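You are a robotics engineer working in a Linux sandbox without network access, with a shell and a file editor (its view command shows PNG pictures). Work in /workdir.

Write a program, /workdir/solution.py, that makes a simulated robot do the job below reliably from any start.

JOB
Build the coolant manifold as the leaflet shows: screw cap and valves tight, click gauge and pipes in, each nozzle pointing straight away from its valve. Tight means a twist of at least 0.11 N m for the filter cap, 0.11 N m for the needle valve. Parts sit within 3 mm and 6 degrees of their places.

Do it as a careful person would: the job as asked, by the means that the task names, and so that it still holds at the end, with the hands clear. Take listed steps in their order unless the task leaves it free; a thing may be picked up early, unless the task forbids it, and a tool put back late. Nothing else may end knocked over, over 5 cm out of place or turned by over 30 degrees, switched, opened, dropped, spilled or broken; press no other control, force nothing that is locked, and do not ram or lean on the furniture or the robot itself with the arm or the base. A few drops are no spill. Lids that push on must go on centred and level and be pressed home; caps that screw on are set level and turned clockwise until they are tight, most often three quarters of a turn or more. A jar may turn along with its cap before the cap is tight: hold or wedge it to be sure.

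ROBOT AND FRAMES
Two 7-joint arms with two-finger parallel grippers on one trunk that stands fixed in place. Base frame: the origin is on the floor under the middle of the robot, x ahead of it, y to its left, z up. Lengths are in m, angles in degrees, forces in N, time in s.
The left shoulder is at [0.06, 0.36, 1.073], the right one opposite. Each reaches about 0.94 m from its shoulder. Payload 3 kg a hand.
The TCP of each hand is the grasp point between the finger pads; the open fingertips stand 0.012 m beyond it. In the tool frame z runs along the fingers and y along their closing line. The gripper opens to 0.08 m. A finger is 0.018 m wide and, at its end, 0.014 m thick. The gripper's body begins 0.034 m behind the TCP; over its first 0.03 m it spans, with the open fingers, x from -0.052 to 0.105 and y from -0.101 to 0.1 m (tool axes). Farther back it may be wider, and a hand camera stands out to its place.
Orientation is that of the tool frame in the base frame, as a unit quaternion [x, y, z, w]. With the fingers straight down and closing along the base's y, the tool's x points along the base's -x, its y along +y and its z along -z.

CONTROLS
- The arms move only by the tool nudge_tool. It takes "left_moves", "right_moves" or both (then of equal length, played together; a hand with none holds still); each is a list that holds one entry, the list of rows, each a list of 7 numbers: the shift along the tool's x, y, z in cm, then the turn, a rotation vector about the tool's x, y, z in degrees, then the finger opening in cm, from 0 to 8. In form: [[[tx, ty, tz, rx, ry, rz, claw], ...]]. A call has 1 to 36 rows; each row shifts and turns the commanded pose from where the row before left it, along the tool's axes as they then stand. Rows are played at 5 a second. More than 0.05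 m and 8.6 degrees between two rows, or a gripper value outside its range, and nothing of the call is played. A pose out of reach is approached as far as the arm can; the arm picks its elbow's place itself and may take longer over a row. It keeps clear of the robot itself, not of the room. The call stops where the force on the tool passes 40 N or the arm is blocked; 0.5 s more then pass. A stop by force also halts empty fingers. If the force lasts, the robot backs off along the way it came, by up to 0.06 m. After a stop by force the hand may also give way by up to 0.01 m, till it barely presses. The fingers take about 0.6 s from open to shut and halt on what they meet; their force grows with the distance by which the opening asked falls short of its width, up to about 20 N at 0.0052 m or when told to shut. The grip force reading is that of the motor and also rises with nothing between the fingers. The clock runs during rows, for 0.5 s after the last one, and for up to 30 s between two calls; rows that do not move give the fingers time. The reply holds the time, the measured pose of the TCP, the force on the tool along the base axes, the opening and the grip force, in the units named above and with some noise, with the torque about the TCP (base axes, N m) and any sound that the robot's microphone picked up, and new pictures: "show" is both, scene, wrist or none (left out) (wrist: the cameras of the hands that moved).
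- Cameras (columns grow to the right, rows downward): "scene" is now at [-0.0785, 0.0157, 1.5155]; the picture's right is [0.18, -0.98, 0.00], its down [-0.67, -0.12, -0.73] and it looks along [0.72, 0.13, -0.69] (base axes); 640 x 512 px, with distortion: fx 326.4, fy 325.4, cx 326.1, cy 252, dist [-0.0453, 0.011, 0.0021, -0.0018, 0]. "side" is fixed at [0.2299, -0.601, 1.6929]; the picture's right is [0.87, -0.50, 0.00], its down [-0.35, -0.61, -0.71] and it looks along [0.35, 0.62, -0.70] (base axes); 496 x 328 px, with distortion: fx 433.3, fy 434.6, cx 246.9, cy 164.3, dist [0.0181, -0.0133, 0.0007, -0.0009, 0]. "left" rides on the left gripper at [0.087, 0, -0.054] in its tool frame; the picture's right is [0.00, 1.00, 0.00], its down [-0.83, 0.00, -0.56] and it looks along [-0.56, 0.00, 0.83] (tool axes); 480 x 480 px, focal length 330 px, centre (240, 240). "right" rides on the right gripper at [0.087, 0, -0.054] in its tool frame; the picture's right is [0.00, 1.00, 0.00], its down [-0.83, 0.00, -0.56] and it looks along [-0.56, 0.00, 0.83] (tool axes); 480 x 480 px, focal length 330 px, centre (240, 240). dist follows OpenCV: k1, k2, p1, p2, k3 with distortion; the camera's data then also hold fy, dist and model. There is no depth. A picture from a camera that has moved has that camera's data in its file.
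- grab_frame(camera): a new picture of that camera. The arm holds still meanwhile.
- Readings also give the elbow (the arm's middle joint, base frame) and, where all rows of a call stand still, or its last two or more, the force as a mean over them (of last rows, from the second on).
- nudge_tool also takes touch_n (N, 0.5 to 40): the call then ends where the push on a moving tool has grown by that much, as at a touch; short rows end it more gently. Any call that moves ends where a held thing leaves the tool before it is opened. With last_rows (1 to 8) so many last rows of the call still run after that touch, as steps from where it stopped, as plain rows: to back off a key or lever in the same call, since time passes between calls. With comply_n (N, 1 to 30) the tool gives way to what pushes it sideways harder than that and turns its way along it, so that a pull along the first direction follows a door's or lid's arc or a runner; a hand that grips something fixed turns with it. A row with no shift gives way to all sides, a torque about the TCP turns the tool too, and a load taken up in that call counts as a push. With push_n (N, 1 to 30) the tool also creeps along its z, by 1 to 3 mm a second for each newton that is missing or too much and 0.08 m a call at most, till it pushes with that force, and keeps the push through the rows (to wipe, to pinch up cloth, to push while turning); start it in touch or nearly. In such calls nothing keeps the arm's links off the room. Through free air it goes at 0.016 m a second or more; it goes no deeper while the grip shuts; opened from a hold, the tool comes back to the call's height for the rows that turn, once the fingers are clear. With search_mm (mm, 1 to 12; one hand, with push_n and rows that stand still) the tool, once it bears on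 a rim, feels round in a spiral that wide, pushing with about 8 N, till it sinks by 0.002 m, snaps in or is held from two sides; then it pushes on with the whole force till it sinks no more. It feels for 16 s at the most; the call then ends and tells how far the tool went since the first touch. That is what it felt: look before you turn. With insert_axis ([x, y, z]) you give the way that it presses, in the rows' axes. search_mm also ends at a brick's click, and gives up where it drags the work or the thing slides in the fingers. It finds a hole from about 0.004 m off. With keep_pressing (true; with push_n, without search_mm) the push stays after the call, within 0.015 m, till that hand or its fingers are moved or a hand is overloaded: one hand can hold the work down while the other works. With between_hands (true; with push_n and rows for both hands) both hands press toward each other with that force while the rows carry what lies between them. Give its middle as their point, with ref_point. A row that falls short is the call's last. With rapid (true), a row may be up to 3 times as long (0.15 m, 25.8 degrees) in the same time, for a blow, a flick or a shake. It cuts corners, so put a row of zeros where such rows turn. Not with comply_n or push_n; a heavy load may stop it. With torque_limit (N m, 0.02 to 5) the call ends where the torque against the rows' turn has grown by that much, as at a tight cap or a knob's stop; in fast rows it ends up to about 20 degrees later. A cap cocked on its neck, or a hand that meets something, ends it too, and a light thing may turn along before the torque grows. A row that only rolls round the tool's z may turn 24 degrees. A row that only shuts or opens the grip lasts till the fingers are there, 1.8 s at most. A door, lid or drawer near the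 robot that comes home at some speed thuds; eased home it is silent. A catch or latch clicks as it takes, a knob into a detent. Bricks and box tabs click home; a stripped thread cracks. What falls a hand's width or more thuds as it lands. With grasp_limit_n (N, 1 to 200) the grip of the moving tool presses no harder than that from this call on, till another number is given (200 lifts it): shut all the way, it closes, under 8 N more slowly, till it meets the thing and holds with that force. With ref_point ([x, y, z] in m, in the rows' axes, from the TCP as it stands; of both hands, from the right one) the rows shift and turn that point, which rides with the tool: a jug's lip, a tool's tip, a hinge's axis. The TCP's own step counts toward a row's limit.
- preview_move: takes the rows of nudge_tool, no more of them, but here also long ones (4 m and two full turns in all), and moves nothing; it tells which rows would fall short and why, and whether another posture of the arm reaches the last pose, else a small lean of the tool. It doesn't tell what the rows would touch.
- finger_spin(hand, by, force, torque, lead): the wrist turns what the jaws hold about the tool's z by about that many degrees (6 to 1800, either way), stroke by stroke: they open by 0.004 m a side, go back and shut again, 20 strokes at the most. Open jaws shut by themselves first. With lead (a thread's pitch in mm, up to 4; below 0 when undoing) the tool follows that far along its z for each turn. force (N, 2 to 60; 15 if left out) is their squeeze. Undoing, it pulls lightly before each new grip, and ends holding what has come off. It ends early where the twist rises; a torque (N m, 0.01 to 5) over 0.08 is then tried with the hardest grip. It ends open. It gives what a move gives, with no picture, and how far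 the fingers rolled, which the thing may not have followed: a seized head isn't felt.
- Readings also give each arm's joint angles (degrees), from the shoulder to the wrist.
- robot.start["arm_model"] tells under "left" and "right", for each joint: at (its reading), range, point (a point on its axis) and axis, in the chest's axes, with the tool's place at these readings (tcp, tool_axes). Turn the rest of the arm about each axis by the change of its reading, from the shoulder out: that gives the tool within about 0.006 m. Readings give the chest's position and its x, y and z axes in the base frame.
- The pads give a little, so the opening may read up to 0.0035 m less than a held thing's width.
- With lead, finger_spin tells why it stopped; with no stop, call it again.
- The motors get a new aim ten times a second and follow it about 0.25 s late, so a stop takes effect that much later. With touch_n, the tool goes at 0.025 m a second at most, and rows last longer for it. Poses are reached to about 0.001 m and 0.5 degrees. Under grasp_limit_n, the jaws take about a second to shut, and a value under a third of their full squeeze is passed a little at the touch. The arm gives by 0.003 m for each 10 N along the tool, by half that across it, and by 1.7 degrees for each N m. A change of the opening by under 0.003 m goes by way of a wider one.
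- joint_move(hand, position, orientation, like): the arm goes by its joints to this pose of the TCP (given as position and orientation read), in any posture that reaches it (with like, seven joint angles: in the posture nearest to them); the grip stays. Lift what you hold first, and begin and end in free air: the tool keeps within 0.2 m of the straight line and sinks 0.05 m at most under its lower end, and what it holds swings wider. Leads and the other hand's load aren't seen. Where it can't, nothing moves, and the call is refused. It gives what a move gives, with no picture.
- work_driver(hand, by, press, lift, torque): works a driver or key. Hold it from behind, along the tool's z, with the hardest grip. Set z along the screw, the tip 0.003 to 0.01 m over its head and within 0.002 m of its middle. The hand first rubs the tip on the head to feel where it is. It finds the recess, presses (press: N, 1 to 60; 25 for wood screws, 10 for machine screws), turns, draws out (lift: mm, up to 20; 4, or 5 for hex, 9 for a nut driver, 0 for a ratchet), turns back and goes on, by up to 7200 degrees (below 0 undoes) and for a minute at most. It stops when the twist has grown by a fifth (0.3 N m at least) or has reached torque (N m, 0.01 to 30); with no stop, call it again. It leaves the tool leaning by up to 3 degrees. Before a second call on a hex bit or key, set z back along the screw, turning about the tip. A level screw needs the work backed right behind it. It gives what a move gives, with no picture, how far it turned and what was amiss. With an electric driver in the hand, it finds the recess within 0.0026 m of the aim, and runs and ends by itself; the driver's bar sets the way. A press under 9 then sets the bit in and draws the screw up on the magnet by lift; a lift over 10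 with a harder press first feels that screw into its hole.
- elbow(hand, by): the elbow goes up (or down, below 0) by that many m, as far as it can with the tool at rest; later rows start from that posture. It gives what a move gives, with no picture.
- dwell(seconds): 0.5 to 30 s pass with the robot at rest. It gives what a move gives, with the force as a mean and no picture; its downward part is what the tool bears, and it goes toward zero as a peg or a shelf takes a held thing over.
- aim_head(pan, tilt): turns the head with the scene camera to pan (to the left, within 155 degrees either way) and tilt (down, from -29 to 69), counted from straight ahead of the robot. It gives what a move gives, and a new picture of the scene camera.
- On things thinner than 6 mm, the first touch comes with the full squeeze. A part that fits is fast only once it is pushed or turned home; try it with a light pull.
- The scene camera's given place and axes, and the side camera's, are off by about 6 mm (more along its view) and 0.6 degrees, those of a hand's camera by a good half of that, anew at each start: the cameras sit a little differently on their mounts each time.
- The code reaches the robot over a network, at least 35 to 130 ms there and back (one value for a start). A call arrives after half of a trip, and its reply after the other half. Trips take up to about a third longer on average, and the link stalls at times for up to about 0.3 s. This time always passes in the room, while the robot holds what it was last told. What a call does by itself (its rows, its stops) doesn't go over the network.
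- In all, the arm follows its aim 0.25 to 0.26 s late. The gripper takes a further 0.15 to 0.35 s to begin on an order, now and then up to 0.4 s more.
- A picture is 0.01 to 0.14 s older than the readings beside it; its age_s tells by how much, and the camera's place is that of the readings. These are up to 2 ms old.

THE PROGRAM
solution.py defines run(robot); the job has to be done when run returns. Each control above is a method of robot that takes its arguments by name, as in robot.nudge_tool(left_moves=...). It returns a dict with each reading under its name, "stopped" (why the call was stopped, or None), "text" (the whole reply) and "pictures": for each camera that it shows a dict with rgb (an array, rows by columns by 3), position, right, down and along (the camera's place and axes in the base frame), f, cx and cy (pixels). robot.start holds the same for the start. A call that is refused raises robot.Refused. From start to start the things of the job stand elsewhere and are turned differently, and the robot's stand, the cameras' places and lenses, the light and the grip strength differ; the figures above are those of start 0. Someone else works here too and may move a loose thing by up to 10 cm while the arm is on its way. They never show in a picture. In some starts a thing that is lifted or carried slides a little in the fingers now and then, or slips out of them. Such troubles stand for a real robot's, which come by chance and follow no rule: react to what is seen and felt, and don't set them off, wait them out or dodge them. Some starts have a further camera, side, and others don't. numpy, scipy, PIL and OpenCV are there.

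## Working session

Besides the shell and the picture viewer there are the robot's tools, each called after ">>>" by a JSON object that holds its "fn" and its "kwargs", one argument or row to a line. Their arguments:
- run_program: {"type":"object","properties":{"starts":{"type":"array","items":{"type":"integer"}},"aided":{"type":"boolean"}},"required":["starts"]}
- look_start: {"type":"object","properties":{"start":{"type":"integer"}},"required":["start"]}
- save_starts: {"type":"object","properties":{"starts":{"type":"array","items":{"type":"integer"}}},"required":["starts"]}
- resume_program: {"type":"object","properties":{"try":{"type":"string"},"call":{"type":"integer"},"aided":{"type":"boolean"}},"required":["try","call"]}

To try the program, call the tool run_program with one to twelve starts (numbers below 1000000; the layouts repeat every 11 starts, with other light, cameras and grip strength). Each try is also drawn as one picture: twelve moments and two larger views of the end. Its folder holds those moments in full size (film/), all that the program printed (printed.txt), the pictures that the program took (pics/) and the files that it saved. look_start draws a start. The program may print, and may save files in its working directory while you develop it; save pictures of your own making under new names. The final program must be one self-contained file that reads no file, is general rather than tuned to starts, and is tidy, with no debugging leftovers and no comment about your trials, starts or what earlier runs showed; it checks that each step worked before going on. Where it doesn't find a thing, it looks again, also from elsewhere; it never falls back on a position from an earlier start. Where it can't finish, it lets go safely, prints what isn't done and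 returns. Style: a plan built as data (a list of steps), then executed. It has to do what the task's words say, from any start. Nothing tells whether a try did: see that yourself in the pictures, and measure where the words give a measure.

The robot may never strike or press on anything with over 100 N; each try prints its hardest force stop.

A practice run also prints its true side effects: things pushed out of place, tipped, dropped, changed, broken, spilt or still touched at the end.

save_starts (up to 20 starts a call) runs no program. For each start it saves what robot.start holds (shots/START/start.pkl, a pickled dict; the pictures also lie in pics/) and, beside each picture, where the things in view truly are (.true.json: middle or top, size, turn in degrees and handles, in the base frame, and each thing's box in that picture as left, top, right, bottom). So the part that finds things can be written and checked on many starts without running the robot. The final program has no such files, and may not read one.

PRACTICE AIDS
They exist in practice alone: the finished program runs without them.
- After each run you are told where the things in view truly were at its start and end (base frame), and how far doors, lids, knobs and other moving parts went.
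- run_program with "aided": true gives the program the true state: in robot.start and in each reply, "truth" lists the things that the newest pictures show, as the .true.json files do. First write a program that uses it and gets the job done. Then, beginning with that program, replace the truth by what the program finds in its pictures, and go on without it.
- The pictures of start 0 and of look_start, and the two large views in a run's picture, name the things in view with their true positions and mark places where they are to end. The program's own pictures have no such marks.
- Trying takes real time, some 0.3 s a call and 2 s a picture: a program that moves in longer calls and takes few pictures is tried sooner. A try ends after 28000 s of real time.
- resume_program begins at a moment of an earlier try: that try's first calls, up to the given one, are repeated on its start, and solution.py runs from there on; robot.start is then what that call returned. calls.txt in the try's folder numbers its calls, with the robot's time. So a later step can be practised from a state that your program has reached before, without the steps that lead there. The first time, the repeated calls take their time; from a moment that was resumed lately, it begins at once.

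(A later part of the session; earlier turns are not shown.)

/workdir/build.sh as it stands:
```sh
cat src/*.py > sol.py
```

```bash
cd /workdir; cat src/20_view.py; cat t11.py
```

```text
# ---------------------------------------------------------------- pictures

class View:
    """One picture with its camera. A hand camera's place follows the arm's calibration."""

    def __init__(self, picture, arm=None):
        u, _, v = np.linalg.svd(np.array([picture["right"], picture["down"], picture["along"]], float).T)
        self.given = pose(picture["position"], u @ v)
        self.focal = np.array([picture["f"], picture.get("fy", picture["f"])], float)
        self.middle = np.array([picture["cx"], picture["cy"]], float)
        self.distortion = picture.get("dist")
        self.arm = arm
        self.hidden = None
        if arm:
            self.tool, self.gap = pose(arm.tool[:3, 3], (self.given @ inverse(CAMERA_MOUNT))[:3, :3]), arm.width
        logs = np.log(cv2.GaussianBlur(np.asarray(picture["rgb"]).astype(np.float32), (0, 0), 0.6) + 12)
        red, blue = (tint - np.median(tint) for tint in (logs[..., 0] - logs[..., 1], logs[..., 2] - logs[..., 1]))
        hue, chroma = np.degrees(np.arctan2(blue, red)), np.hypot(red, blue)
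        self.grey = logs.mean(2)
        self.tone = np.dstack([self.grey, red, blue])
        self.maps = [ramp(chroma, 0.1, 0.55) * ramp(half - abs(wrap(hue - mid)), -4, 4) for mid, half in HUES.values()]
        self.maps.append(ramp(self.grey - np.percentile(self.grey, 35), 0.1, 0.9) * ramp(chroma, 0.3, 0.15))
        self.tints = np.dstack(self.maps[:WHITE])

    @property
    def camera(self):
        return self.tool @ self.arm.mount if self.arm else self.given

    def project(self, points, camera=None):
        camera = self.camera if camera is None else camera
        seen = (np.asarray(points) - camera[:3, 3]) @ camera[:3, :3]
        flat = seen[..., :2] / np.maximum(seen[..., 2:], 1e-3)
        if self.distortion is not None:
            k1, k2, p1, p2, _ = self.distortion
            x, y = np.clip(flat[..., 0], -2, 2), np.clip(flat[..., 1], -2, 2)
            r2 = x * x + y * y
            gain = 1 + k1 * r2 + k2 * r2 * r2
            flat = np.stack([x * gain + 2 * p1 * x * y + p2 * (r2 + 2 * x * x),
                             y * gain + p1 * (r2 + 2 * y * y) + 2 * p2 * x * y], -1)
        return flat * self.focal + self.middle

    def rays(self, pixels):
        flat = (pixels - self.middle) / self.focal
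        return unit(np.concatenate([flat, np.ones_like(flat[..., :1])], -1)) @ self.camera[:3, :3].T

    def hide(self, shape):
        """Disregards the part of the picture that a shape covers."""
        rows, columns = np.mgrid[:self.grey.shape[0]:2, :self.grey.shape[1]:2]
        self.hidden = np.float32([shape.cast(self.camera[:3, 3], rays) >= 0 for rays in self.rays(np.dstack([columns, rows]))])

    def sees(self, points):
        """Whether points lie in the picture, and not behind a finger or in what is to be disregarded."""
        pixels = self.project(points)
        seen = np.all((pixels > 3) & (pixels < np.array(self.grey.shape[::-1]) - 4), -1)
        if self.arm:
            eye = self.arm.mount[:3, 3]
            way = (points - self.tool[:3, 3]) @ self.tool[:3, :3] - eye
            for face in (10 * MM, -10 * MM):
                share = (face - eye[0]) / np.minimum(way[..., 0], -1e-6)
                aside, deep = abs(eye[1] + share * way[..., 1]) - self.gap / 2, eye[2] + share * way[..., 2]
                finger = (aside > (1.5 if self.gap < 0.06 else -3) * MM) & (aside < np.maximum(17 * MM, 6 * MM - deep))
                seen &= ~((share < 1) & finger & (deep < 15 * MM))
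        return seen if self.hidden is None else seen & (sample(self.hidden, pixels / 2) < 0.3)


def sample(image, pixels):
    """The image's values at any array of pixel positions, interpolated."""
    flat = np.clip(pixels.reshape(-1, 2), -9, 9999)
    grid = np.zeros((len(flat) // 512 + 1, 512, 2), np.float32)
    grid.reshape(-1, 2)[:len(flat)] = flat
    values = cv2.remap(image, grid, None, cv2.INTER_LINEAR, borderMode=cv2.BORDER_REPLICATE)
    return values.reshape((-1,) + image.shape[2:])[:len(flat)].reshape(pixels.shape[:-1] + image.shape[2:])


def blend(views, colour, points):
    """How well points show a colour, as a mean over the views that see them, the nearer ones first."""
    total, weight = 0.0, 1e-9
    for view in views:
        share = view.sees(points) / np.sum((points - view.camera[:3, 3]) ** 2, -1)
        total, weight = total + share * sample(view.maps[colour], view.project(points)), weight + share
    return total / weight


# ---------------------------------------------------------------- fitting a shape to the edges in pictures

def match_edges(shape, frame, view, reach, flat=False):
    """The shape's edges in view, and where within reach the picture shows each of them and how clearly."""
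    shape, eye = shape.placed(frame), view.camera[:3, 3]
    pixel = np.linalg.norm(frame[:3, 3] - eye) / view.focal[0]
    marks = np.c_[shape.marks[:, :3], np.cross(UP, shape.marks[:, 3:]), np.full(len(shape.marks), -1)]
    edges = marks if flat else np.vstack([shape.rims(3 * pixel), shape.flanks(eye, 3 * pixel), marks])
    edges = edges[view.sees(edges[:, :3])]
    points, owner = edges[:, :3], edges[:, 6].astype(int)
    pixels = view.project(points)
    normal = unit(view.project(points + 0.1 * MM * edges[:, 3:6]) - pixels)[:, ::-1] * [-1, 1]
    front, back = (shape.cast(eye, view.rays(pixels + side * normal)) for side in (1.2, -1.2))
    colours = np.append(shape.colour, -1)
    keep = np.where(owner < 0, (front < 0) & (back < 0),
                    ((front == owner) | (back == owner)) & (colours[front] != colours[back]))
    points, owner, pixels, normal = points[keep], owner[keep], pixels[keep], normal[keep]
    tint = (colours[front[keep], None] == np.arange(WHITE)) * 1.0 - (colours[back[keep], None] == np.arange(WHITE))
    span = max(2.5, reach / pixel)
    offsets = np.arange(-math.ceil(span) - 1, math.ceil(span) + 1.1, 0.5)
    line = pixels[:, None] + offsets[:, None] * normal[:, None]
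    light = np.exp(sample(view.grey, line))
    shade = 3 * ndimage.gaussian_filter1d(light / light.mean(1, keepdims=True), 1.0, order=1, mode="nearest")
    hue = 2 * ndimage.gaussian_filter1d(np.sum(sample(view.tints, line) * tint[:, None], 2), 1.0, order=1, mode="nearest")
    rise = np.where(tint.any(1)[:, None], hue, np.where(owner[:, None] < 0, shade, abs(shade)))
    crest = (rise[:, 1:-1] >= rise[:, :-2]) & (rise[:, 1:-1] > rise[:, 2:])
    merit = np.sqrt(np.maximum(rise[:, 1:-1], 0)) * crest * np.exp(-(offsets[1:-1] / span) ** 2)
    rows, best = np.arange(len(rise)), merit.argmax(1) + 1
    before, top, after = (rise[rows, best + step] for step in (-1, 0, 1))
    offset = offsets[best] + 0.25 * np.clip((after - before) / np.maximum(2 * top - before - after, 1e-6), -1, 1)
    clear = ramp(top, 0.03, 0.13) * (merit.max(1) > 0)
    return carry(inverse(frame), points), pixels + offset[:, None] * normal, normal, clear


def fit_shape(shape, frame, views, freedom, reaches=(4, 2, 1), axes=np.eye(3), pivot=(0, 0, 0), flat=False):
    """Moves a shape onto its edges. Returns its frame and the share of its edges that are there.

    freedom says how far it is likely to be off, in mm along the axes and in degrees about them.
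    With flat, only the marks count, and the rods merely hide them.
    """
    free = np.flatnonzero(freedom)
    scale = np.multiply(freedom, [MM] * 3 + [math.pi / 180] * 3)[free]
    start, centre = frame, carry(frame, pivot)

    def moved(guess):
        change = np.zeros(6)
        change[free] = guess * scale
        spin = Rotation.from_rotvec(axes @ change[3:]).as_matrix()
        return pose(centre + axes @ change[:3] - spin @ centre, spin) @ start

    def misses(guess):
        frame = moved(guess)
        return np.concatenate([np.sum((view.project(carry(frame, points)) - pixels) * normal, 1)
                               for view, (points, pixels, normal, _) in zip(views, matches)])

    guess = np.zeros(len(free))
    for reach in reaches:
        matches = [match_edges(shape, moved(guess), view, reach * MM, flat) for view in views]
        clear = np.concatenate([match[3] for match in matches])
        if clear.sum() < 8:
            return start, 0.0
        miss = misses(guess)
        jacobian = np.stack([misses(guess + 1e-3 * step) - miss for step in np.eye(len(free))], 1) / 1e-3
        step = np.zeros(len(free))
        for slack in np.array([2.0, 1.2, 0.7, 0.5, 0.4, 0.4]) * max(1.5, reach):
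            weight = clear / (1 + ((miss + jacobian @ step) / slack) ** 2) ** 2 * min(4.0, 200 / clear.sum())
            step = -np.linalg.solve(jacobian.T * weight @ jacobian + np.eye(len(free)), jacobian.T * weight @ miss + guess)
        guess = guess + step
    slack = np.concatenate([np.full(len(match[3]), max(1.2, 0.7 * MM * view.focal[0] / np.linalg.norm(view.camera[:3, 3] - centre)))
                            for view, match in zip(views, matches)])
    return moved(guess), float(np.sum(clear * np.exp(-(misses(guess) / slack) ** 2)) / (len(clear) + 4))


def fit_slide(shape, start, view, expected):
    """Likewise for a held part that may have slid down between the pads, or, if that shows less than expected, tipped."""
    tool, axes, pivot = view.tool, pad_axes(view.tool), carry(inverse(start), view.tool[:3, 3])
    fits = [fit_shape(shape, shifted(start, -slide * MM * UP), [view], [0.1, 0.1, 2, 0, 0, 0], (2, 1, 0.7), axes, pivot)
            for slide in range(-3, 16, 3)]
    frame, quality = max(fits, key=lambda fit: fit[1] - 6 * np.linalg.norm((fit[0] - start)[:3, 3]))
    if quality < expected:
        tips = [tool @ pose(axes=turn(LEFT, tip)) @ inverse(tool) @ frame for tip in np.arange(-30, 31, 10.0)]
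        fits = [fit_shape(shape, tip, [view], [4, 0.3, 4, 0, 6, 0], (6, 4, 2, 1, 0.7), axes, pivot) for tip in tips]
        frame, quality = max([(frame, quality + 0.1)] + fits, key=lambda fit: fit[1])
    return frame, quality


def fit_hold(shape, frame, view):
    """Likewise for a pipe that was picked up lying, which may also have rolled and swung between the pads."""
    inner = np.linspace(shape.ends[:, 0], shape.ends[:, 1], 30, axis=1)
    rod_index, spot = np.unravel_index(np.linalg.norm(carry(frame, inner) - view.tool[:3, 3], axis=-1).argmin(), inner.shape[:2])
    pivot, closing = inner[rod_index, spot], view.tool[:3, 1]
    across = unit(np.cross(closing, frame[:3, :3] @ shape.axis[rod_index]))
    axes, centre, fits = np.column_stack([across, closing, np.cross(across, closing)]), carry(frame, pivot), []
    for slide, spin in itertools.product((0, -4, 4, -8, 8), turn(closing, np.array([0, -8, 8]))):
        start = pose(centre - spin @ centre + slide * MM * axes[:, 2], spin) @ frame
        fits.append(fit_shape(shape, start, [view], [1.5, 0.3, 3, 0.3, 5, 5], (3, 2, 1, 0.7), axes, pivot))
    return max(fits, key=lambda fit: fit[1] - 6 * np.linalg.norm((fit[0] - frame)[:3, 3]))


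# ---------------------------------------------------------------- finding things

class Patch:
    """A level grid of places to search, given by its middle frame and its half sizes."""

    def __init__(self, frame, halves, cell=2.5 * MM):
        self.frame, self.cell = frame, cell
        xs, ys = (np.arange(-half, half, cell) for half in halves)
        self.places = carry(frame, np.stack(np.meshgrid(xs, ys, [0.0], indexing="ij"), -1)[:, :, 0])

    def at(self, height):
        return self.places * [1, 1, 0] + height * UP

    def contrast(self, image, halves, band, yaw=None):
        """The image just inside an outline, less the image just outside; the outline is round without a yaw."""
        count = int((np.hypot(*halves) + band) / self.cell) + 1
        spots = np.stack(np.mgrid[-count:count + 1, -count:count + 1], -1) * self.cell
        if yaw is None:
            out = np.linalg.norm(spots, axis=-1) - halves[0]
        else:
            out = np.max(abs(spots @ (self.frame[:3, :3].T @ turn(UP, yaw))[:2, :2]) - halves, -1)
        inside, outside = (ramp(band / 2 - abs(out + side * band / 2), -self.cell / 2, self.cell / 2) for side in (1, -1))
        return cv2.filter2D(np.float32(image), -1, inside / inside.sum() - outside / outside.sum(),
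                            borderType=cv2.BORDER_CONSTANT)

    def peaks(self, score, apart, count, least):
        top = (score == ndimage.maximum_filter(score, int(apart / self.cell) * 2 + 1)) & (score > least)
        return [tuple(spot) for spot in np.argwhere(top)[np.argsort(-score[top])[:count]]]

    def rectangles(self, image, size, band, yaws, count):
        """The frames of the brightest rectangles of a size."""
        best, best_yaw = np.full(image.shape, -np.inf), np.zeros(image.shape)
        for yaw in yaws:
            score = self.contrast(image, np.array(size[:2]) / 2, band, yaw)
            best_yaw[score > best] = yaw
            best = np.maximum(best, score)
        return [pose(self.at(TABLE_Z)[spot], turn(UP, best_yaw[spot])) for spot in self.peaks(best, 0.03, count, 0.12)]


def find_table(view):
    """The frame of the table top's middle, x pointing away, and points on the leaflet that stands on it."""
    patch = Patch(pose([0.6, 0, TABLE_Z]), (1.1, 1.4), 8 * MM)
    pixels, seen = view.project(patch.places), view.sees(patch.places)
    tone = sample(cv2.blur(view.tone, (3, 3)), pixels)
    ahead = seen & np.all(abs(pixels - view.middle) < (130, 35), -1)
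    if not ahead.any():
        raise Setback("the table is hidden")
    tone -= np.median(tone[ahead], 0)
    alike = np.exp(-np.sum((tone / [0.25, 0.05, 0.05]) ** 2, -1)) * seen
    found = patch.rectangles(alike, TABLE_SIZE, 0.05, np.arange(-80, 80.1, 1.0), 1)
    if not found:
        raise Setback("the table is not in sight")
    local = carry(inverse(found[0]), patch.places)[..., :2]
    bright = np.all(abs(local) < np.array(TABLE_SIZE) / 2 - 0.02, -1) & (tone[..., 0] > 0.35) & seen
    sheets, count = ndimage.label(ndimage.binary_opening(ndimage.binary_fill_holes(bright),
                                                         np.hypot(*np.mgrid[-7:8, -7:8]) < 7.3))
    at_back = np.bincount(sheets[(local[..., 0] > 0.1) & (abs(local[..., 1]) < 0.4)], minlength=count + 2)[1:]
    if not at_back.any():
        return found[0], np.zeros((0, 3))
    hull = cv2.convexHull(np.float32(patch.places[sheets == at_back.argmax() + 1][:, :2]))[:, 0]
    outline = np.vstack([np.linspace(a, b, 2 + int(np.linalg.norm(b - a) / 0.01)) for a, b in zip(hull, np.roll(hull, 1, 0))])
    return found[0], np.c_[outline, np.full(len(outline), TABLE_Z)]


def near_views(views, place, count=3):
    views = [view for view in views if view.sees(place)]
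    return sorted(views, key=lambda view: np.linalg.norm(view.camera[:3, 3] - place))[:count]


def find_plates(plate, shape, views, patch):
    """Places where a plate may lie, each with the share of its edges that are there, the best first."""
    image = blend(views, WHITE, patch.at(TABLE_Z + plate.size[2]))
    found = []
    for frame in patch.rectangles(image, plate.size, 8 * MM, np.arange(0, 180, 3.0), 4):
        for flip in (0, 180) if plate is BLOCK else (0,):
            for view in near_views(views, carry(frame, UP * plate.size[2]), 2):
                found.append(fit_shape(shape, frame @ pose(axes=turn(UP, flip)), [view], [20, 20, 0, 0, 0, 8], (8, 5, 3, 2, 1)))
    return sorted(found, key=lambda hit: -hit[1])


def colour_match(shape, frames, views):
    """For each frame, how well the rods lie on their colours. Steel may look dull or bright, so it counts least."""
    weights = np.minimum(shape.length, 12 * MM) * np.where(shape.colour > WHITE, 0.3, 1.0)
    return sum(blend(views, min(colour, WHITE), carry(frames, np.linspace(*ends, 7)[1:-1])).mean(1) * weight
               for ends, colour, weight in zip(shape.ends, shape.colour, weights))


def best_turned(shape, frames, views):
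    return frames[np.argmax(colour_match(shape, frames, views))]


def likely_places(shape, key, views, patch, levels, is_free, count=6):
    """Free places at which the pictures show one of a shape's rods, each with its nearest views."""
    radius = shape.radius[key]
    scores = np.array([patch.contrast(blend(views, min(shape.colour[key], WHITE), patch.at(level)), [radius * 1.1, 0], radius)
                       for level in levels])
    places = [patch.at(levels[scores[:, x, y].argmax()])[x, y] for x, y in patch.peaks(scores.max(0), radius, 60, 0.08)]
    places = ((place, near_views(views, place)) for place in places if is_free(place))
    return itertools.islice(((place, near) for place, near in places if near), count)


def find_parts(part, views, patch, is_free):
    """Likewise for a part that rests on the table."""
    found = []
    for rest, key in part.rests:
        middle = part.shape.ends[key].mean(0)
        centred = shifted(rest, -carry(rest, middle))
        lying = abs(rest[2, 2]) < 0.99
        for place, near in likely_places(part.shape, key, views, patch, [carry(rest, middle)[2]], is_free):
            frames = [shifted(centred, place)]
            if lying:
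                yaw, along = combinations(np.arange(0, 360, 5.0), (0, -4, 4, 8))
                turned = pose(place, turn(UP, yaw)) @ centred @ pose(along[:, None] * MM * UP)
                match = colour_match(part.shape, turned, near)
                tops = np.flatnonzero(match == ndimage.maximum_filter1d(match, 56, mode="wrap"))
                frames = turned[tops[np.argsort(-match[tops])[:2]]]
            found += [fit_shape(part.shape, frame, near, [8, 8, 0, 0, 0, 15 * lying], (5, 3, 2, 1), pivot=middle) for frame in frames]
    return found


def find_propped(part, views, patch, is_free):
    """Likewise for a part that lies any way round, as when it leans on something."""
    shape, key = part.shape, part.rests[0][1]
    middle, chance, found = shape.ends[key].mean(0), np.random.default_rng(0), []
    for place, near in likely_places(shape, key, views, patch, TABLE_Z + np.arange(8, 70, 5) * MM, is_free):
        frame = pose(place)
        for shift, spin, roll, tries in ((0, 9.0, 0, 4000), (2 * MM, 0.15, 2.0, 1000), (2 * MM, 0.1, 0.2, 600), (1 * MM, 0.05, 0, 600)):
            spins = Rotation.from_rotvec(chance.normal(0, spin, (tries, 3))).as_matrix() @ turn(UP, np.degrees(chance.normal(0, roll, tries)))
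            frames = frame @ pose(chance.normal(0, shift, (tries, 3)), spins) @ pose(-middle)
            frame = best_turned(shape, frames[lowest(frames, shape.ends[..., None, :].repeat(2, -2)) > 0], near) @ pose(middle)
        found.append(fit_shape(shape, frame @ pose(-middle), near, [5, 5, 5, 10, 10, 10], (6, 4, 3, 2, 1, 1), pivot=middle))
    return found


def right_way_round(part, frame, views):
    """A part's frame, turned over if need be. The cap's foot is its dark mouth; the strainer's ends are alike."""
    def hollow(foot):
        rings = carry(foot, toward(np.arange(0, 360, 15.0))[:, None] * np.array([[8], [11], [13], [17.4]]) * MM)
        total = 0.0
        for view in views:
            facing = unit(foot[:3, 3] - view.camera[:3, 3]) @ foot[:3, 2]
            if facing > 0.25 and view.sees(rings).mean() > 0.8:
                grey = sample(view.grey, view.project(rings))
                total += facing * (np.percentile(grey[:, 3:] - grey[:, :3], 70) - 0.2)
        return total

    over = frame @ pose(part.box[1, 2] * UP, turn(AHEAD, 180))
    if part is CAP:
        return over if hollow(over) > hollow(frame) + 0.02 else frame
    return over if part is STRAINER and frame[:3, 2] @ (UP - 0.3 * unit(frame[:3, 3] * [1, 1, 0])) < -0.05 else frame


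def find_pipes(kinds, holder, views):
    """The frame and quality of each kind of pipe, in whichever of the holder's holes it stands."""
    fits = {}
    for kind, x in itertools.product(kinds, (-55, 0, 55)):
        shape = kind.shape.above(20 * MM)
        frames = holder @ pose(np.array([x, 0, 6]) * MM, turn(UP, np.arange(0, 360, 4.0)))
        fits[kind, x] = fit_shape(shape, best_turned(shape, frames, views), views, [4, 4, 0.5, 0.5, 0.5, 8], (5, 3, 2, 1, 1))
    holes = max(itertools.permutations((-55, 0, 55), len(kinds)), key=lambda xs: sum(fits[pair][1] for pair in zip(kinds, xs)))
    return [fits[pair] for pair in zip(kinds, holes)]


def sight_block(shape, frame, view):
    """Points of the block and their pixels, free of the camera's calibration; None if it isn't clear."""
    frame, _ = fit_shape(shape, frame, [view], [20, 20, 0, 0, 0, 8], (8, 5, 3, 2))
    frame, quality = fit_shape(shape, frame, [view], [8, 8, 8, 2, 2, 2], (2, 1, 1))
    points = np.array([(x, y, 30) for x, y in [*HOLES, (-90, 0)]]) * MM
    points = points[view.sees(carry(frame, points))]
    return (view, points, view.project(carry(frame, points))) if quality > 0.5 and len(points) > 4 else None


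def fit_mount(groups):
    """The hand camera's true mount, from groups of sightings with the block at rest in each group."""
    def mount(guess):
        return CAMERA_MOUNT @ pose(guess[:3] * 3 * MM, Rotation.from_rotvec(np.radians(guess[3:6] * 0.4)).as_matrix())

    def misses(guess):
        out = [guess[:6]]
        for (frame, sightings), (x, y, yaw) in zip(groups, guess[6:].reshape(-1, 3)):
            frame = frame @ pose([x * MM, y * MM, 0], turn(UP, yaw))
            out += [(view.project(carry(frame, points), view.tool @ mount(guess)) - pixels).ravel() / 0.3
                    for view, points, pixels in sightings]
        return np.concatenate(out)

    result = least_squares(misses, np.zeros(6 + 3 * len(groups)), loss="soft_l1", f_scale=2)
    return mount(result.x), 0.3 * np.sqrt(np.mean(result.fun[6:] ** 2))


def read_dial(frame, views):
    """The gauge's frame turned to its dial, which the green and the red arc of the scale give away."""
    angles = np.arange(0, 360, 1.0)
    ring = toward(angles)[:, None] * np.linspace(10, 15, 6)[:, None] * MM + GAUGE.box[1, 2] * UP
    dials = [fit_shape(GAUGE.shape.above(34 * MM), frame, [view], [1, 1, 0, 0, 0, 0], (2, 1, 0.7))[0] for view in views]
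    tint = sum(sample(view.tone, view.project(carry(dial, ring)))[..., 1].mean(1) for view, dial in zip(views, dials))
    arcs = [ramp(20 - abs(wrap(angles - yaw - DIAL_RED)), -3, 3) - ramp(45 - abs(wrap(angles - yaw - DIAL_GREEN)), -3, 3)
            for yaw in angles]
    return frame @ pose(axes=turn(UP, angles[np.argmax(np.array(arcs) @ (tint - tint.mean()))]))


from dev import *
sol.log=lambda *a:print('     ',*[fs(x) if isinstance(x,np.ndarray) and x.shape==(4,4) else np.round(x,2) if isinstance(x,float) else x for x in a])
ims=[]
for s,blk,k,done in [(54,(597,-1,93),8,8),(61,(696.5,116.5,92),8,8),(57,(633.5,14.5,88),7,7),(58,(629.5,-3.5,92),7,7)]:
    run='018_start%d'%s; D=[d for d in dumps('runs/'+run) if d['tag']=='check' and d['kind']==PLAN[k].part.name]
    n=int(D[-1]['file'].split('/')[-1][:-4].split('_')[0]); ns=nums(run,n+1,n+40)[:3]; V=vw(run,*ns)
    B,b=rebuild(s%11,blk,done); p=b.parts[k]; p.sunk=0; p.frame=None; t=time.time()
    ok=B.spot_parts([p],V,Patch(D[-1]['frame']@pose(),(.22,.22)),True); print(s,ns,ok,'%.0fs'%(time.time()-t))
    if ok:
        B.see_part(p,V)
        ims+=[cv2.resize(draw(v,[(p.kind.shape,p.frame)],2),(300,300)) for v in V]
    else: ims+=[cv2.resize(v.rgb[::-1,::-1,::-1].copy(),(300,300)) for v in V]
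mont(ims,'/tmp/a.png',6,flip=False)
```

```bash
cd /workdir; sh build.sh; cp sol.py solution.py; python -c "import ast;ast.parse(open('solution.py').read())"; cat src/05_debug.py; cat lg2.sh
```

```text
import pickle as _pickle, time as _time
_T0 = _time.time()
def log(*items):
    out = []
    for i in items:
        if isinstance(i, np.ndarray) and i.shape == (4, 4):
            out.append("[%.1f %.1f %.1f y%.1f t%.1f]" % (*(i[:3, 3] * 1000), heading(i[:3, 0]), angle_between(i[:3, 2], UP)))
        elif isinstance(i, (float, np.floating)): out.append("%.3g" % i)
        elif isinstance(i, np.ndarray): out.append(str(i.round(4).tolist()))
        else: out.append(" ".join(str(i).split()))
    with open("log.txt", "a") as f: f.write("%4d %s\n" % (_time.time() - _T0, " ".join(out)))
def dump(tag, arm, part, frame, view):
    with open("dump.pkl", "ab") as f:
        _pickle.dump(dict(tag=tag, side=arm.side, kind=part.kind.name, frame=frame, tool=view.tool, given=view.given, mount=arm.mount, gap=view.gap, sunk=part.sunk), f)


def snap(tag, B, part, views=(), patch=None):
    b = B.bench; h = B.held
    th = lambda t: (t.kind.name, t.frame, t.sunk, t.step and tuple(t.step._replace(part=None)), t.fast)
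    with open("snap.pkl", "ab") as f:
        _pickle.dump(dict(tag=tag, t=int(_time.time() - _T0), part=b.parts.index(part), table=b.table, leaflet=b.leaflet[b.leaflet[:, 2] < 0.751], block=b.block.frame, holders=[th(t) for t in b.holders],
                          parts=[th(t) for t in b.parts], arms=[(a.side, a.tool, a.joints, a.mount, a.missed, a in b.arms) for a in B.arms], tries=B.tries,
                          held=h and (h.arm.side, h.frame, h.width, h.sure), views=[(v.arm.side, v.given, v.tool, v.gap) for v in views],
                          patch=patch and (patch.frame, patch.places.shape)), f)
# lg2.sh RUN_START from n : n condensed lines from a pattern on
grep -v " go joints\|go swing\|elbow\|ELBOW\| block 0\.\| feel None\| go [lr]\|calibrate\| noblock" runs/$1/log.txt | sed -n "/$2/,\$p" | head -${3:-30} | sed 's/; the commanded pose.*//; s/stopped in row/row/; s/needle //; s/ nozzle pipe//; s/pressure //; s/\.[0-9] / /g; s/the //g; s/row [0-9]* ([lr][a-z]*//' | cut -c1-${4:-110}
```

>>> {"fn": "run_program", "kwargs": {
  "starts": [62,63,64,65,66,67,68,69,70,71,72,73]
}}

```text
start 62: the program ran to its end; ended at 1263 s after 386 calls; force stops 0; side effects: none; picture: runs/019_start62/film.png
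truly, at the start (base frame, m): manifold block middle [0.893, 0.127, 0.759], turned 103.0 degrees; gauze strainer middle [0.641, 0.205, 0.764], turned -109.0 degrees; filter cap middle [0.721, 0.075, 0.756], turned -150.0 degrees; pressure gauge middle [0.757, 0.554, 0.766], turned 15.0 degrees; needle valve middle [0.655, 0.36, 0.758], turned -93.0 degrees; short nozzle pipe middle [0.798, -0.194, 0.784], turned 43.0 degrees; needle valve middle [0.741, 0.252, 0.758], turned 143.0 degrees; middle nozzle pipe middle [0.772, -0.23, 0.797], turned 68.0 degrees; needle valve middle [0.622, 0.003, 0.758], turned -89.0 degrees; tall nozzle pipe middle [0.835, -0.147, 0.809], turned 53.0 degrees; valve holder middle [0.765, 0.41, 0.75], turned -90.0 degrees
truly, at the end (base frame, m): manifold block middle [0.689, 0.005, 0.759], turned 90.0 degrees; gauze strainer middle [0.689, -0.07, 0.77], turned -104.0 degrees; filter cap middle [0.689, -0.07, 0.786], turned -141.0 degrees; pressure gauge middle [0.689, -0.02, 0.784], turned 89.0 degrees; needle valve middle [0.672, 0.024, 0.779], turned -87.0 degrees; short nozzle pipe middle [0.731, 0.024, 0.788], turned 91.0 degrees; needle valve middle [0.672, 0.071, 0.779], turned 144.0 degrees; middle nozzle pipe middle [0.731, 0.07, 0.8], turned 90.0 degrees; needle valve middle [0.672, 0.118, 0.779], turned -82.0 degrees; tall nozzle pipe middle [0.731, 0.117, 0.813], turned 90.0 degrees

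start 63: the program ran to its end; ended at 1552 s after 432 calls; force stops 0; side effects: none; picture: runs/019_start63/film.png
truly, at the start (base frame, m): manifold block middle [0.735, 0.112, 0.759], turned -99.0 degrees; gauze strainer middle [0.58, 0.16, 0.764], turned -31.0 degrees; filter cap middle [0.631, -0.125, 0.756], turned 101.0 degrees; pressure gauge middle [0.813, 0.533, 0.766], turned -103.0 degrees; needle valve middle [0.609, 0.224, 0.758], turned -111.0 degrees; short nozzle pipe middle [0.783, -0.192, 0.784], turned 41.0 degrees; needle valve middle [0.83, 0.175, 0.758], turned 66.0 degrees; middle nozzle pipe middle [0.755, -0.227, 0.797], turned 67.0 degrees; needle valve middle [0.627, 0.491, 0.758], turned -131.0 degrees; tall nozzle pipe middle [0.82, -0.146, 0.809], turned 52.0 degrees; pipe holder middle [0.767, -0.174, 0.753], turned -128.0 degrees; valve holder middle [0.715, 0.41, 0.75], turned -90.0 degrees
truly, at the end (base frame, m): manifold block middle [0.732, 0.064, 0.759], turned 165.0 degrees; gauze strainer middle [0.804, 0.045, 0.77], turned -121.0 degrees; filter cap middle [0.804, 0.045, 0.786], turned 21.0 degrees; pressure gauge middle [0.755, 0.058, 0.784], turned 163.0 degrees; needle valve middle [0.709, 0.052, 0.779], turned 166.0 degrees; short nozzle pipe middle [0.749, -0.144, 0.759], turned 24.0 degrees; needle valve middle [0.664, 0.064, 0.779], turned -63.0 degrees; middle nozzle pipe middle [0.755, -0.227, 0.796], turned 67.0 degrees; needle valve middle [0.618, 0.076, 0.779], turned 140.0 degrees; tall nozzle pipe middle [0.82, -0.147, 0.809], turned 52.0 degrees
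  setback: the right arm stopped: stopped in row 9 (right hand): the held thing left the tool
  setback: there was no way to take the short nozzle pipe
  setback: there was no way to take the short nozzle pipe
  setback: there was no way to take the short nozzle pipe
  setback: there was no way to take the short nozzle pipe
  setback: there was no way to take the short nozzle pipe
  setback: there was no way to take the short nozzle pipe
  setback: there was no way to take the short nozzle pipe
Not done: click the short pipe in; click the middle pipe in; click the tall pipe in

start 64: the program ran to its end; ended at 994 s after 363 calls; force stops 0; side effects: mf block on the floor; mf strainer on the floor; picture: runs/019_start64/film.png
truly, at the start (base frame, m): manifold block middle [0.717, 0.013, 0.759], turned 178.0 degrees; gauze strainer middle [0.679, -0.078, 0.764], turned -94.0 degrees; filter cap middle [0.82, 0.153, 0.756], turned -38.0 degrees; pressure gauge middle [0.644, 0.23, 0.766], turned 140.0 degrees; needle valve middle [0.849, 0.494, 0.758], turned 127.0 degrees; short nozzle pipe middle [0.793, -0.151, 0.784], turned 57.0 degrees; needle valve middle [0.579, 0.173, 0.758], turned 75.0 degrees; middle nozzle pipe middle [0.775, -0.192, 0.797], turned 82.0 degrees; needle valve middle [0.665, 0.131, 0.758], turned 7.0 degrees; tall nozzle pipe middle [0.817, -0.097, 0.809], turned 67.0 degrees; valve holder middle [0.715, 0.41, 0.75], turned -90.0 degrees; pipe holder middle [0.773, -0.138, 0.753], turned -113.0 degrees
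truly, at the end (base frame, m): manifold block middle [0.279, 0.106, 0.038], turned 154.0 degrees; gauze strainer middle [0.511, -0.073, 0.011], turned 145.0 degrees; filter cap middle [0.607, -0.353, 0.756], turned 14.0 degrees; pressure gauge middle [0.652, 0.247, 0.754], turned 167.0 degrees; needle valve middle [0.849, 0.494, 0.758], turned 127.0 degrees; short nozzle pipe middle [0.793, -0.151, 0.784], turned 57.0 degrees; needle valve middle [0.579, 0.173, 0.758], turned 75.0 degrees; middle nozzle pipe middle [0.775, -0.192, 0.797], turned 82.0 degrees; needle valve middle [0.665, 0.131, 0.758], turned 7.0 degrees; tall nozzle pipe middle [0.817, -0.097, 0.809], turned 67.0 degrees
  setback: the filter cap doesn't go into its hole
  setback: the filter cap doesn't go into its hole
  setback: the block is not to be found
  setback: the block is not to be found
  setback: the left arm stopped: stopped in row 16 (left hand): the held thing left the tool
  setback: the block is not to be found
  setback: the block is not to be found
  setback: the block is not to be found
Not done: screw the filter cap on; screw the first valve in; screw the second valve in; screw the third valve in; click the gauge in; click the short pipe in; click the middle pipe in; click the tall pipe in

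start 65: the program ran to its end; ended at 1213 s after 379 calls; force stops 0; side effects: none; picture: runs/019_start65/film.png
truly, at the start (base frame, m): manifold block middle [0.81, 0.13, 0.759], turned 89.0 degrees; gauze strainer middle [0.697, 0.1, 0.764], turned 64.0 degrees; filter cap middle [0.747, -0.274, 0.756], turned -28.0 degrees; pressure gauge middle [0.646, 0.173, 0.766], turned 17.0 degrees; needle valve middle [0.59, 0.403, 0.758], turned -16.0 degrees; short nozzle pipe middle [0.781, -0.143, 0.784], turned 87.0 degrees; needle valve middle [0.788, 0.564, 0.749], turned -37.0 degrees; middle nozzle pipe middle [0.787, -0.187, 0.797], turned 112.0 degrees; needle valve middle [0.678, 0.306, 0.749], turned 128.0 degrees; tall nozzle pipe middle [0.775, -0.084, 0.809], turned 97.0 degrees; pipe holder middle [0.758, -0.142, 0.753], turned -83.0 degrees; leaflet middle [1.056, 0.004, 0.873], turned -88.0 degrees
truly, at the end (base frame, m): manifold block middle [0.605, -0.021, 0.759], turned 91.0 degrees; gauze strainer middle [0.607, -0.095, 0.77], turned 64.0 degrees; filter cap middle [0.606, -0.095, 0.786], turned -18.0 degrees; pressure gauge middle [0.605, -0.045, 0.784], turned 90.0 degrees; needle valve middle [0.585, 0.044, 0.779], turned -38.0 degrees; short nozzle pipe middle [0.645, 0.0, 0.788], turned 93.0 degrees; needle valve middle [0.584, 0.091, 0.779], turned 113.0 degrees; middle nozzle pipe middle [0.644, 0.046, 0.8], turned 92.0 degrees; needle valve middle [0.586, -0.003, 0.779], turned 70.0 degrees; tall nozzle pipe middle [0.643, 0.092, 0.813], turned 91.0 degrees

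start 66: the program ran to its end; ended at 905 s after 347 calls; force stops 0; side effects: none; picture: runs/019_start66/film.png
truly, at the start (base frame, m): manifold block middle [0.812, 0.051, 0.759], turned -175.0 degrees; gauze strainer middle [0.706, 0.13, 0.764], turned -93.0 degrees; filter cap middle [0.628, -0.117, 0.756], turned -142.0 degrees; pressure gauge middle [0.867, 0.368, 0.766], turned 159.0 degrees; needle valve middle [0.606, 0.369, 0.758], turned -80.0 degrees; short nozzle pipe middle [0.834, -0.161, 0.784], turned 91.0 degrees; needle valve middle [0.744, 0.214, 0.758], turned -138.0 degrees; middle nozzle pipe middle [0.842, -0.205, 0.797], turned 116.0 degrees; needle valve middle [0.664, 0.128, 0.758], turned -8.0 degrees; tall nozzle pipe middle [0.824, -0.103, 0.809], turned 101.0 degrees; pipe holder middle [0.81, -0.161, 0.753], turned -79.0 degrees; valve holder middle [0.715, 0.41, 0.75], turned -90.0 degrees
truly, at the end (base frame, m): manifold block middle [0.594, 0.081, 0.759], turned 91.0 degrees; gauze strainer middle [0.595, 0.007, 0.77], turned -79.0 degrees; filter cap middle [0.721, 0.161, 0.76], turned -37.0 degrees; pressure gauge middle [0.867, 0.368, 0.766], turned 159.0 degrees; needle valve middle [0.606, 0.369, 0.758], turned -80.0 degrees; short nozzle pipe middle [0.834, -0.161, 0.784], turned 91.0 degrees; needle valve middle [0.744, 0.214, 0.758], turned -138.0 degrees; middle nozzle pipe middle [0.842, -0.205, 0.797], turned 116.0 degrees; needle valve middle [0.664, 0.128, 0.758], turned -8.0 degrees; tall nozzle pipe middle [0.824, -0.103, 0.809], turned 101.0 degrees
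  setback: the right arm stopped: stopped in row 14 (right hand): the held thing left the tool
  setback: the filter cap doesn't go into its hole
  setback: the filter cap doesn't go into its hole
  setback: the filter cap doesn't go into its hole
  setback: the filter cap doesn't go into its hole
  setback: the left arm stopped: stopped in row 32 (left hand): the held thing left the tool
  setback: the filter cap doesn't go into its hole
  setback: the filter cap doesn't go into its hole
Not done: screw the filter cap on; screw the first valve in; screw the second valve in; screw the third valve in; click the gauge in; click the short pipe in; click the middle pipe in; click the tall pipe in

start 67: the program ran to its end; ended at 1154 s after 350 calls; force stops 0; side effects: none; picture: runs/019_start67/film.png
truly, at the start (base frame, m): manifold block middle [0.714, 0.155, 0.759], turned 162.0 degrees; gauze strainer middle [0.703, -0.018, 0.764], turned 169.0 degrees; filter cap middle [0.666, -0.261, 0.756], turned 76.0 degrees; pressure gauge middle [0.677, 0.57, 0.766], turned 41.0 degrees; needle valve middle [0.592, 0.494, 0.758], turned -171.0 degrees; short nozzle pipe middle [0.895, -0.091, 0.784], turned 60.0 degrees; needle valve middle [0.622, 0.323, 0.758], turned -34.0 degrees; middle nozzle pipe middle [0.88, -0.133, 0.797], turned 85.0 degrees; needle valve middle [0.737, 0.554, 0.758], turned -68.0 degrees; tall nozzle pipe middle [0.917, -0.036, 0.809], turned 70.0 degrees; valve holder middle [0.715, 0.41, 0.75], turned -90.0 degrees
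truly, at the end (base frame, m): manifold block middle [0.62, 0.112, 0.759], turned 89.0 degrees; gauze strainer middle [0.618, 0.036, 0.77], turned 167.0 degrees; filter cap middle [0.618, 0.037, 0.786], turned 81.0 degrees; pressure gauge middle [0.619, 0.087, 0.784], turned 87.0 degrees; needle valve middle [0.603, 0.177, 0.779], turned -178.0 degrees; short nozzle pipe middle [0.661, 0.13, 0.788], turned 91.0 degrees; needle valve middle [0.602, 0.13, 0.779], turned -36.0 degrees; middle nozzle pipe middle [0.662, 0.177, 0.8], turned 90.0 degrees; needle valve middle [0.604, 0.224, 0.779], turned -46.0 degrees; tall nozzle pipe middle [0.663, 0.224, 0.813], turned 91.0 degrees
  setback: the right arm stopped: stopped in row 8 (right hand): the held thing left the tool

start 68: the program ran to its end; ended at 1148 s after 363 calls; force stops 0; side effects: none; picture: runs/019_start68/film.png
truly, at the start (base frame, m): manifold block middle [0.832, 0.109, 0.759], turned 176.0 degrees; gauze strainer middle [0.623, 0.033, 0.764], turned -80.0 degrees; filter cap middle [0.653, -0.202, 0.756], turned -8.0 degrees; pressure gauge middle [0.69, 0.196, 0.766], turned -127.0 degrees; needle valve middle [0.624, 0.511, 0.758], turned 42.0 degrees; short nozzle pipe middle [0.844, -0.048, 0.784], turned 116.0 degrees; needle valve middle [0.743, 0.271, 0.758], turned 70.0 degrees; middle nozzle pipe middle [0.871, -0.084, 0.797], turned 142.0 degrees; needle valve middle [0.653, 0.455, 0.758], turned 44.0 degrees; tall nozzle pipe middle [0.81, 0.0, 0.809], turned 126.0 degrees; pipe holder middle [0.823, -0.059, 0.753], turned -54.0 degrees
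truly, at the end (base frame, m): manifold block middle [0.633, 0.001, 0.759], turned 91.0 degrees; gauze strainer middle [0.634, -0.074, 0.77], turned -139.0 degrees; filter cap middle [0.634, -0.074, 0.786], turned 3.0 degrees; pressure gauge middle [0.633, -0.024, 0.784], turned 91.0 degrees; needle valve middle [0.613, 0.113, 0.779], turned 50.0 degrees; short nozzle pipe middle [0.673, 0.02, 0.788], turned 91.0 degrees; needle valve middle [0.614, 0.019, 0.779], turned 76.0 degrees; middle nozzle pipe middle [0.673, 0.067, 0.8], turned 92.0 degrees; needle valve middle [0.614, 0.066, 0.779], turned 82.0 degrees; tall nozzle pipe middle [0.672, 0.114, 0.813], turned 91.0 degrees

start 69: the program ran to its end; ended at 1175 s after 368 calls; force stops 0; side effects: none; picture: runs/019_start69/film.png
truly, at the start (base frame, m): manifold block middle [0.8, 0.18, 0.759], turned 31.0 degrees; gauze strainer middle [0.608, -0.288, 0.764], turned 23.0 degrees; filter cap middle [0.677, -0.051, 0.756], turned -157.0 degrees; pressure gauge middle [0.741, 0.487, 0.754], turned 16.0 degrees; needle valve middle [0.618, 0.167, 0.758], turned 151.0 degrees; short nozzle pipe middle [0.824, -0.149, 0.784], turned 60.0 degrees; needle valve middle [0.721, 0.015, 0.758], turned -173.0 degrees; middle nozzle pipe middle [0.809, -0.191, 0.797], turned 85.0 degrees; needle valve middle [0.838, 0.423, 0.758], turned -77.0 degrees; tall nozzle pipe middle [0.845, -0.094, 0.809], turned 70.0 degrees; valve holder middle [0.669, 0.435, 0.75], turned -105.0 degrees
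truly, at the end (base frame, m): manifold block middle [0.589, -0.014, 0.759], turned 94.0 degrees; gauze strainer middle [0.594, -0.089, 0.77], turned 26.0 degrees; filter cap middle [0.594, -0.089, 0.786], turned -146.0 degrees; pressure gauge middle [0.591, -0.039, 0.784], turned 93.0 degrees; needle valve middle [0.567, 0.05, 0.779], turned -168.0 degrees; short nozzle pipe middle [0.629, 0.006, 0.788], turned 93.0 degrees; needle valve middle [0.57, 0.003, 0.779], turned -170.0 degrees; middle nozzle pipe middle [0.626, 0.053, 0.8], turned 93.0 degrees; needle valve middle [0.564, 0.097, 0.779], turned -44.0 degrees; tall nozzle pipe middle [0.623, 0.1, 0.813], turned 93.0 degrees

start 70: the program ran to its end; ended at 1104 s after 344 calls; force stops 0; side effects: none; picture: runs/019_start70/film.png
truly, at the start (base frame, m): manifold block middle [0.728, 0.068, 0.759], turned 4.0 degrees; gauze strainer middle [0.648, -0.119, 0.764], turned 104.0 degrees; filter cap middle [0.607, -0.24, 0.756], turned -135.0 degrees; pressure gauge middle [0.606, 0.436, 0.766], turned 54.0 degrees; needle valve middle [0.848, 0.313, 0.758], turned -81.0 degrees; short nozzle pipe middle [0.834, -0.178, 0.784], turned 56.0 degrees; needle valve middle [0.773, 0.142, 0.758], turned 139.0 degrees; middle nozzle pipe middle [0.816, -0.219, 0.797], turned 81.0 degrees; needle valve middle [0.789, 0.276, 0.758], turned 162.0 degrees; tall nozzle pipe middle [0.859, -0.124, 0.809], turned 66.0 degrees; valve holder middle [0.715, 0.41, 0.75], turned -90.0 degrees; pipe holder middle [0.814, -0.164, 0.753], turned -114.0 degrees
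truly, at the end (base frame, m): manifold block middle [0.649, 0.074, 0.759], turned 93.0 degrees; filter cap middle [0.653, 0.0, 0.786], turned -124.0 degrees; pressure gauge middle [0.651, 0.05, 0.784], turned 91.0 degrees; needle valve middle [0.626, 0.186, 0.779], turned -102.0 degrees; short nozzle pipe middle [0.689, 0.095, 0.788], turned 93.0 degrees; needle valve middle [0.63, 0.092, 0.779], turned 150.0 degrees; middle nozzle pipe middle [0.687, 0.142, 0.8], turned 93.0 degrees; needle valve middle [0.628, 0.139, 0.779], turned 168.0 degrees; tall nozzle pipe middle [0.685, 0.189, 0.813], turned 93.0 degrees

start 71: the program ran to its end; ended at 1056 s after 318 calls; force stops 0; side effects: none; picture: runs/019_start71/film.png
truly, at the start (base frame, m): manifold block middle [0.568, -0.491, 0.759], turned -138.0 degrees; gauze strainer middle [0.653, -0.541, 0.764], turned -110.0 degrees; filter cap middle [0.364, -0.544, 0.756], turned -75.0 degrees; pressure gauge middle [0.901, -0.134, 0.766], turned -32.0 degrees; needle valve middle [0.53, -0.295, 0.758], turned -35.0 degrees; short nozzle pipe middle [0.438, -0.7, 0.784], turned 48.0 degrees; needle valve middle [0.602, -0.262, 0.758], turned -37.0 degrees; middle nozzle pipe middle [0.414, -0.738, 0.797], turned 73.0 degrees; needle valve middle [0.559, -0.375, 0.758], turned -153.0 degrees; tall nozzle pipe middle [0.47, -0.65, 0.809], turned 58.0 degrees; pipe holder middle [0.42, -0.684, 0.753], turned -122.0 degrees; valve holder middle [0.76, -0.251, 0.75], turned -135.0 degrees
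truly, at the end (base frame, m): manifold block middle [0.606, -0.456, 0.759], turned -168.0 degrees; gauze strainer middle [0.678, -0.44, 0.77], turned -112.0 degrees; filter cap middle [0.679, -0.44, 0.786], turned -69.0 degrees; pressure gauge middle [0.63, -0.451, 0.784], turned -167.0 degrees; needle valve middle [0.546, -0.488, 0.779], turned 19.0 degrees; short nozzle pipe middle [0.578, -0.42, 0.788], turned -166.0 degrees; needle valve middle [0.5, -0.498, 0.779], turned 5.0 degrees; middle nozzle pipe middle [0.533, -0.43, 0.8], turned -167.0 degrees; needle valve middle [0.592, -0.478, 0.779], turned -155.0 degrees; tall nozzle pipe middle [0.487, -0.44, 0.813], turned -168.0 degrees
  setback: the table is not in sight

start 72: the program ran to its end; ended at 1100 s after 337 calls; force stops 0; side effects: none; picture: runs/019_start72/film.png
truly, at the start (base frame, m): manifold block middle [0.819, 0.23, 0.759], turned -3.0 degrees; gauze strainer middle [0.8, 0.111, 0.764], turned -111.0 degrees; filter cap middle [0.676, -0.212, 0.756], turned -61.0 degrees; pressure gauge middle [0.8, 0.636, 0.766], turned 129.0 degrees; needle valve middle [0.594, 0.381, 0.758], turned -175.0 degrees; short nozzle pipe middle [0.897, -0.022, 0.784], turned 93.0 degrees; needle valve middle [0.626, 0.076, 0.758], turned 5.0 degrees; middle nozzle pipe middle [0.908, -0.065, 0.797], turned 118.0 degrees; needle valve middle [0.647, 0.349, 0.758], turned -8.0 degrees; tall nozzle pipe middle [0.885, 0.036, 0.809], turned 103.0 degrees; valve holder middle [0.715, 0.46, 0.75], turned -90.0 degrees
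truly, at the end (base frame, m): manifold block middle [0.712, 0.086, 0.759], turned 88.0 degrees; gauze strainer middle [0.709, 0.012, 0.77], turned -113.0 degrees; filter cap middle [0.709, 0.012, 0.786], turned -57.0 degrees; pressure gauge middle [0.711, 0.062, 0.784], turned 86.0 degrees; needle valve middle [0.699, 0.199, 0.779], turned -167.0 degrees; short nozzle pipe middle [0.754, 0.103, 0.788], turned 87.0 degrees; needle valve middle [0.695, 0.106, 0.779], turned 10.0 degrees; middle nozzle pipe middle [0.756, 0.15, 0.8], turned 88.0 degrees; needle valve middle [0.697, 0.152, 0.779], turned 42.0 degrees; tall nozzle pipe middle [0.758, 0.197, 0.813], turned 88.0 degrees

start 73: the program ran to its end; ended at 1447 s after 451 calls; force stops 2, the hardest at 40 N; side effects: none; picture: runs/019_start73/film.png
truly, at the start (base frame, m): manifold block middle [0.893, 0.127, 0.759], turned 103.0 degrees; gauze strainer middle [0.641, 0.205, 0.764], turned -109.0 degrees; filter cap middle [0.721, 0.075, 0.756], turned -150.0 degrees; pressure gauge middle [0.757, 0.554, 0.766], turned 15.0 degrees; needle valve middle [0.655, 0.36, 0.758], turned -93.0 degrees; short nozzle pipe middle [0.798, -0.194, 0.784], turned 43.0 degrees; needle valve middle [0.741, 0.252, 0.758], turned 143.0 degrees; middle nozzle pipe middle [0.772, -0.23, 0.797], turned 68.0 degrees; needle valve middle [0.622, 0.003, 0.758], turned -89.0 degrees; tall nozzle pipe middle [0.835, -0.147, 0.809], turned 53.0 degrees; valve holder middle [0.765, 0.41, 0.75], turned -90.0 degrees
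truly, at the end (base frame, m): manifold block middle [0.683, -0.027, 0.759], turned 76.0 degrees; gauze strainer middle [0.665, -0.099, 0.77], turned -122.0 degrees; filter cap middle [0.665, -0.099, 0.786], turned -152.0 degrees; pressure gauge middle [0.677, -0.05, 0.785], turned 74.0 degrees; needle valve middle [0.67, -0.004, 0.779], turned -99.0 degrees; short nozzle pipe middle [0.687, -0.406, 0.749], turned 158.0 degrees; needle valve middle [0.681, 0.041, 0.779], turned 138.0 degrees; middle nozzle pipe middle [0.772, -0.23, 0.796], turned 68.0 degrees; needle valve middle [0.692, 0.087, 0.779], turned -95.0 degrees; tall nozzle pipe middle [0.835, -0.147, 0.809], turned 53.0 degrees
  setback: the left arm stopped: stopped in row 8 (left hand): the held thing left the tool
  setback: the left arm stopped: stopped in row 7 (left hand): the force on the tool passed its limit at 40 N (the readin
  setback: the right arm stopped: stopped in row 10 (right hand): the held thing left the tool
  setback: there is no place to put the short nozzle pipe
  setback: there is no place to put the short nozzle pipe
  setback: there is no place to put the short nozzle pipe
  setback: there is no place to put the short nozzle pipe
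  setback: there is no place to put the short nozzle pipe
  setback: there is no place to put the short nozzle pipe
Not done: click the short pipe in; click the middle pipe in; click the tall pipe in
```

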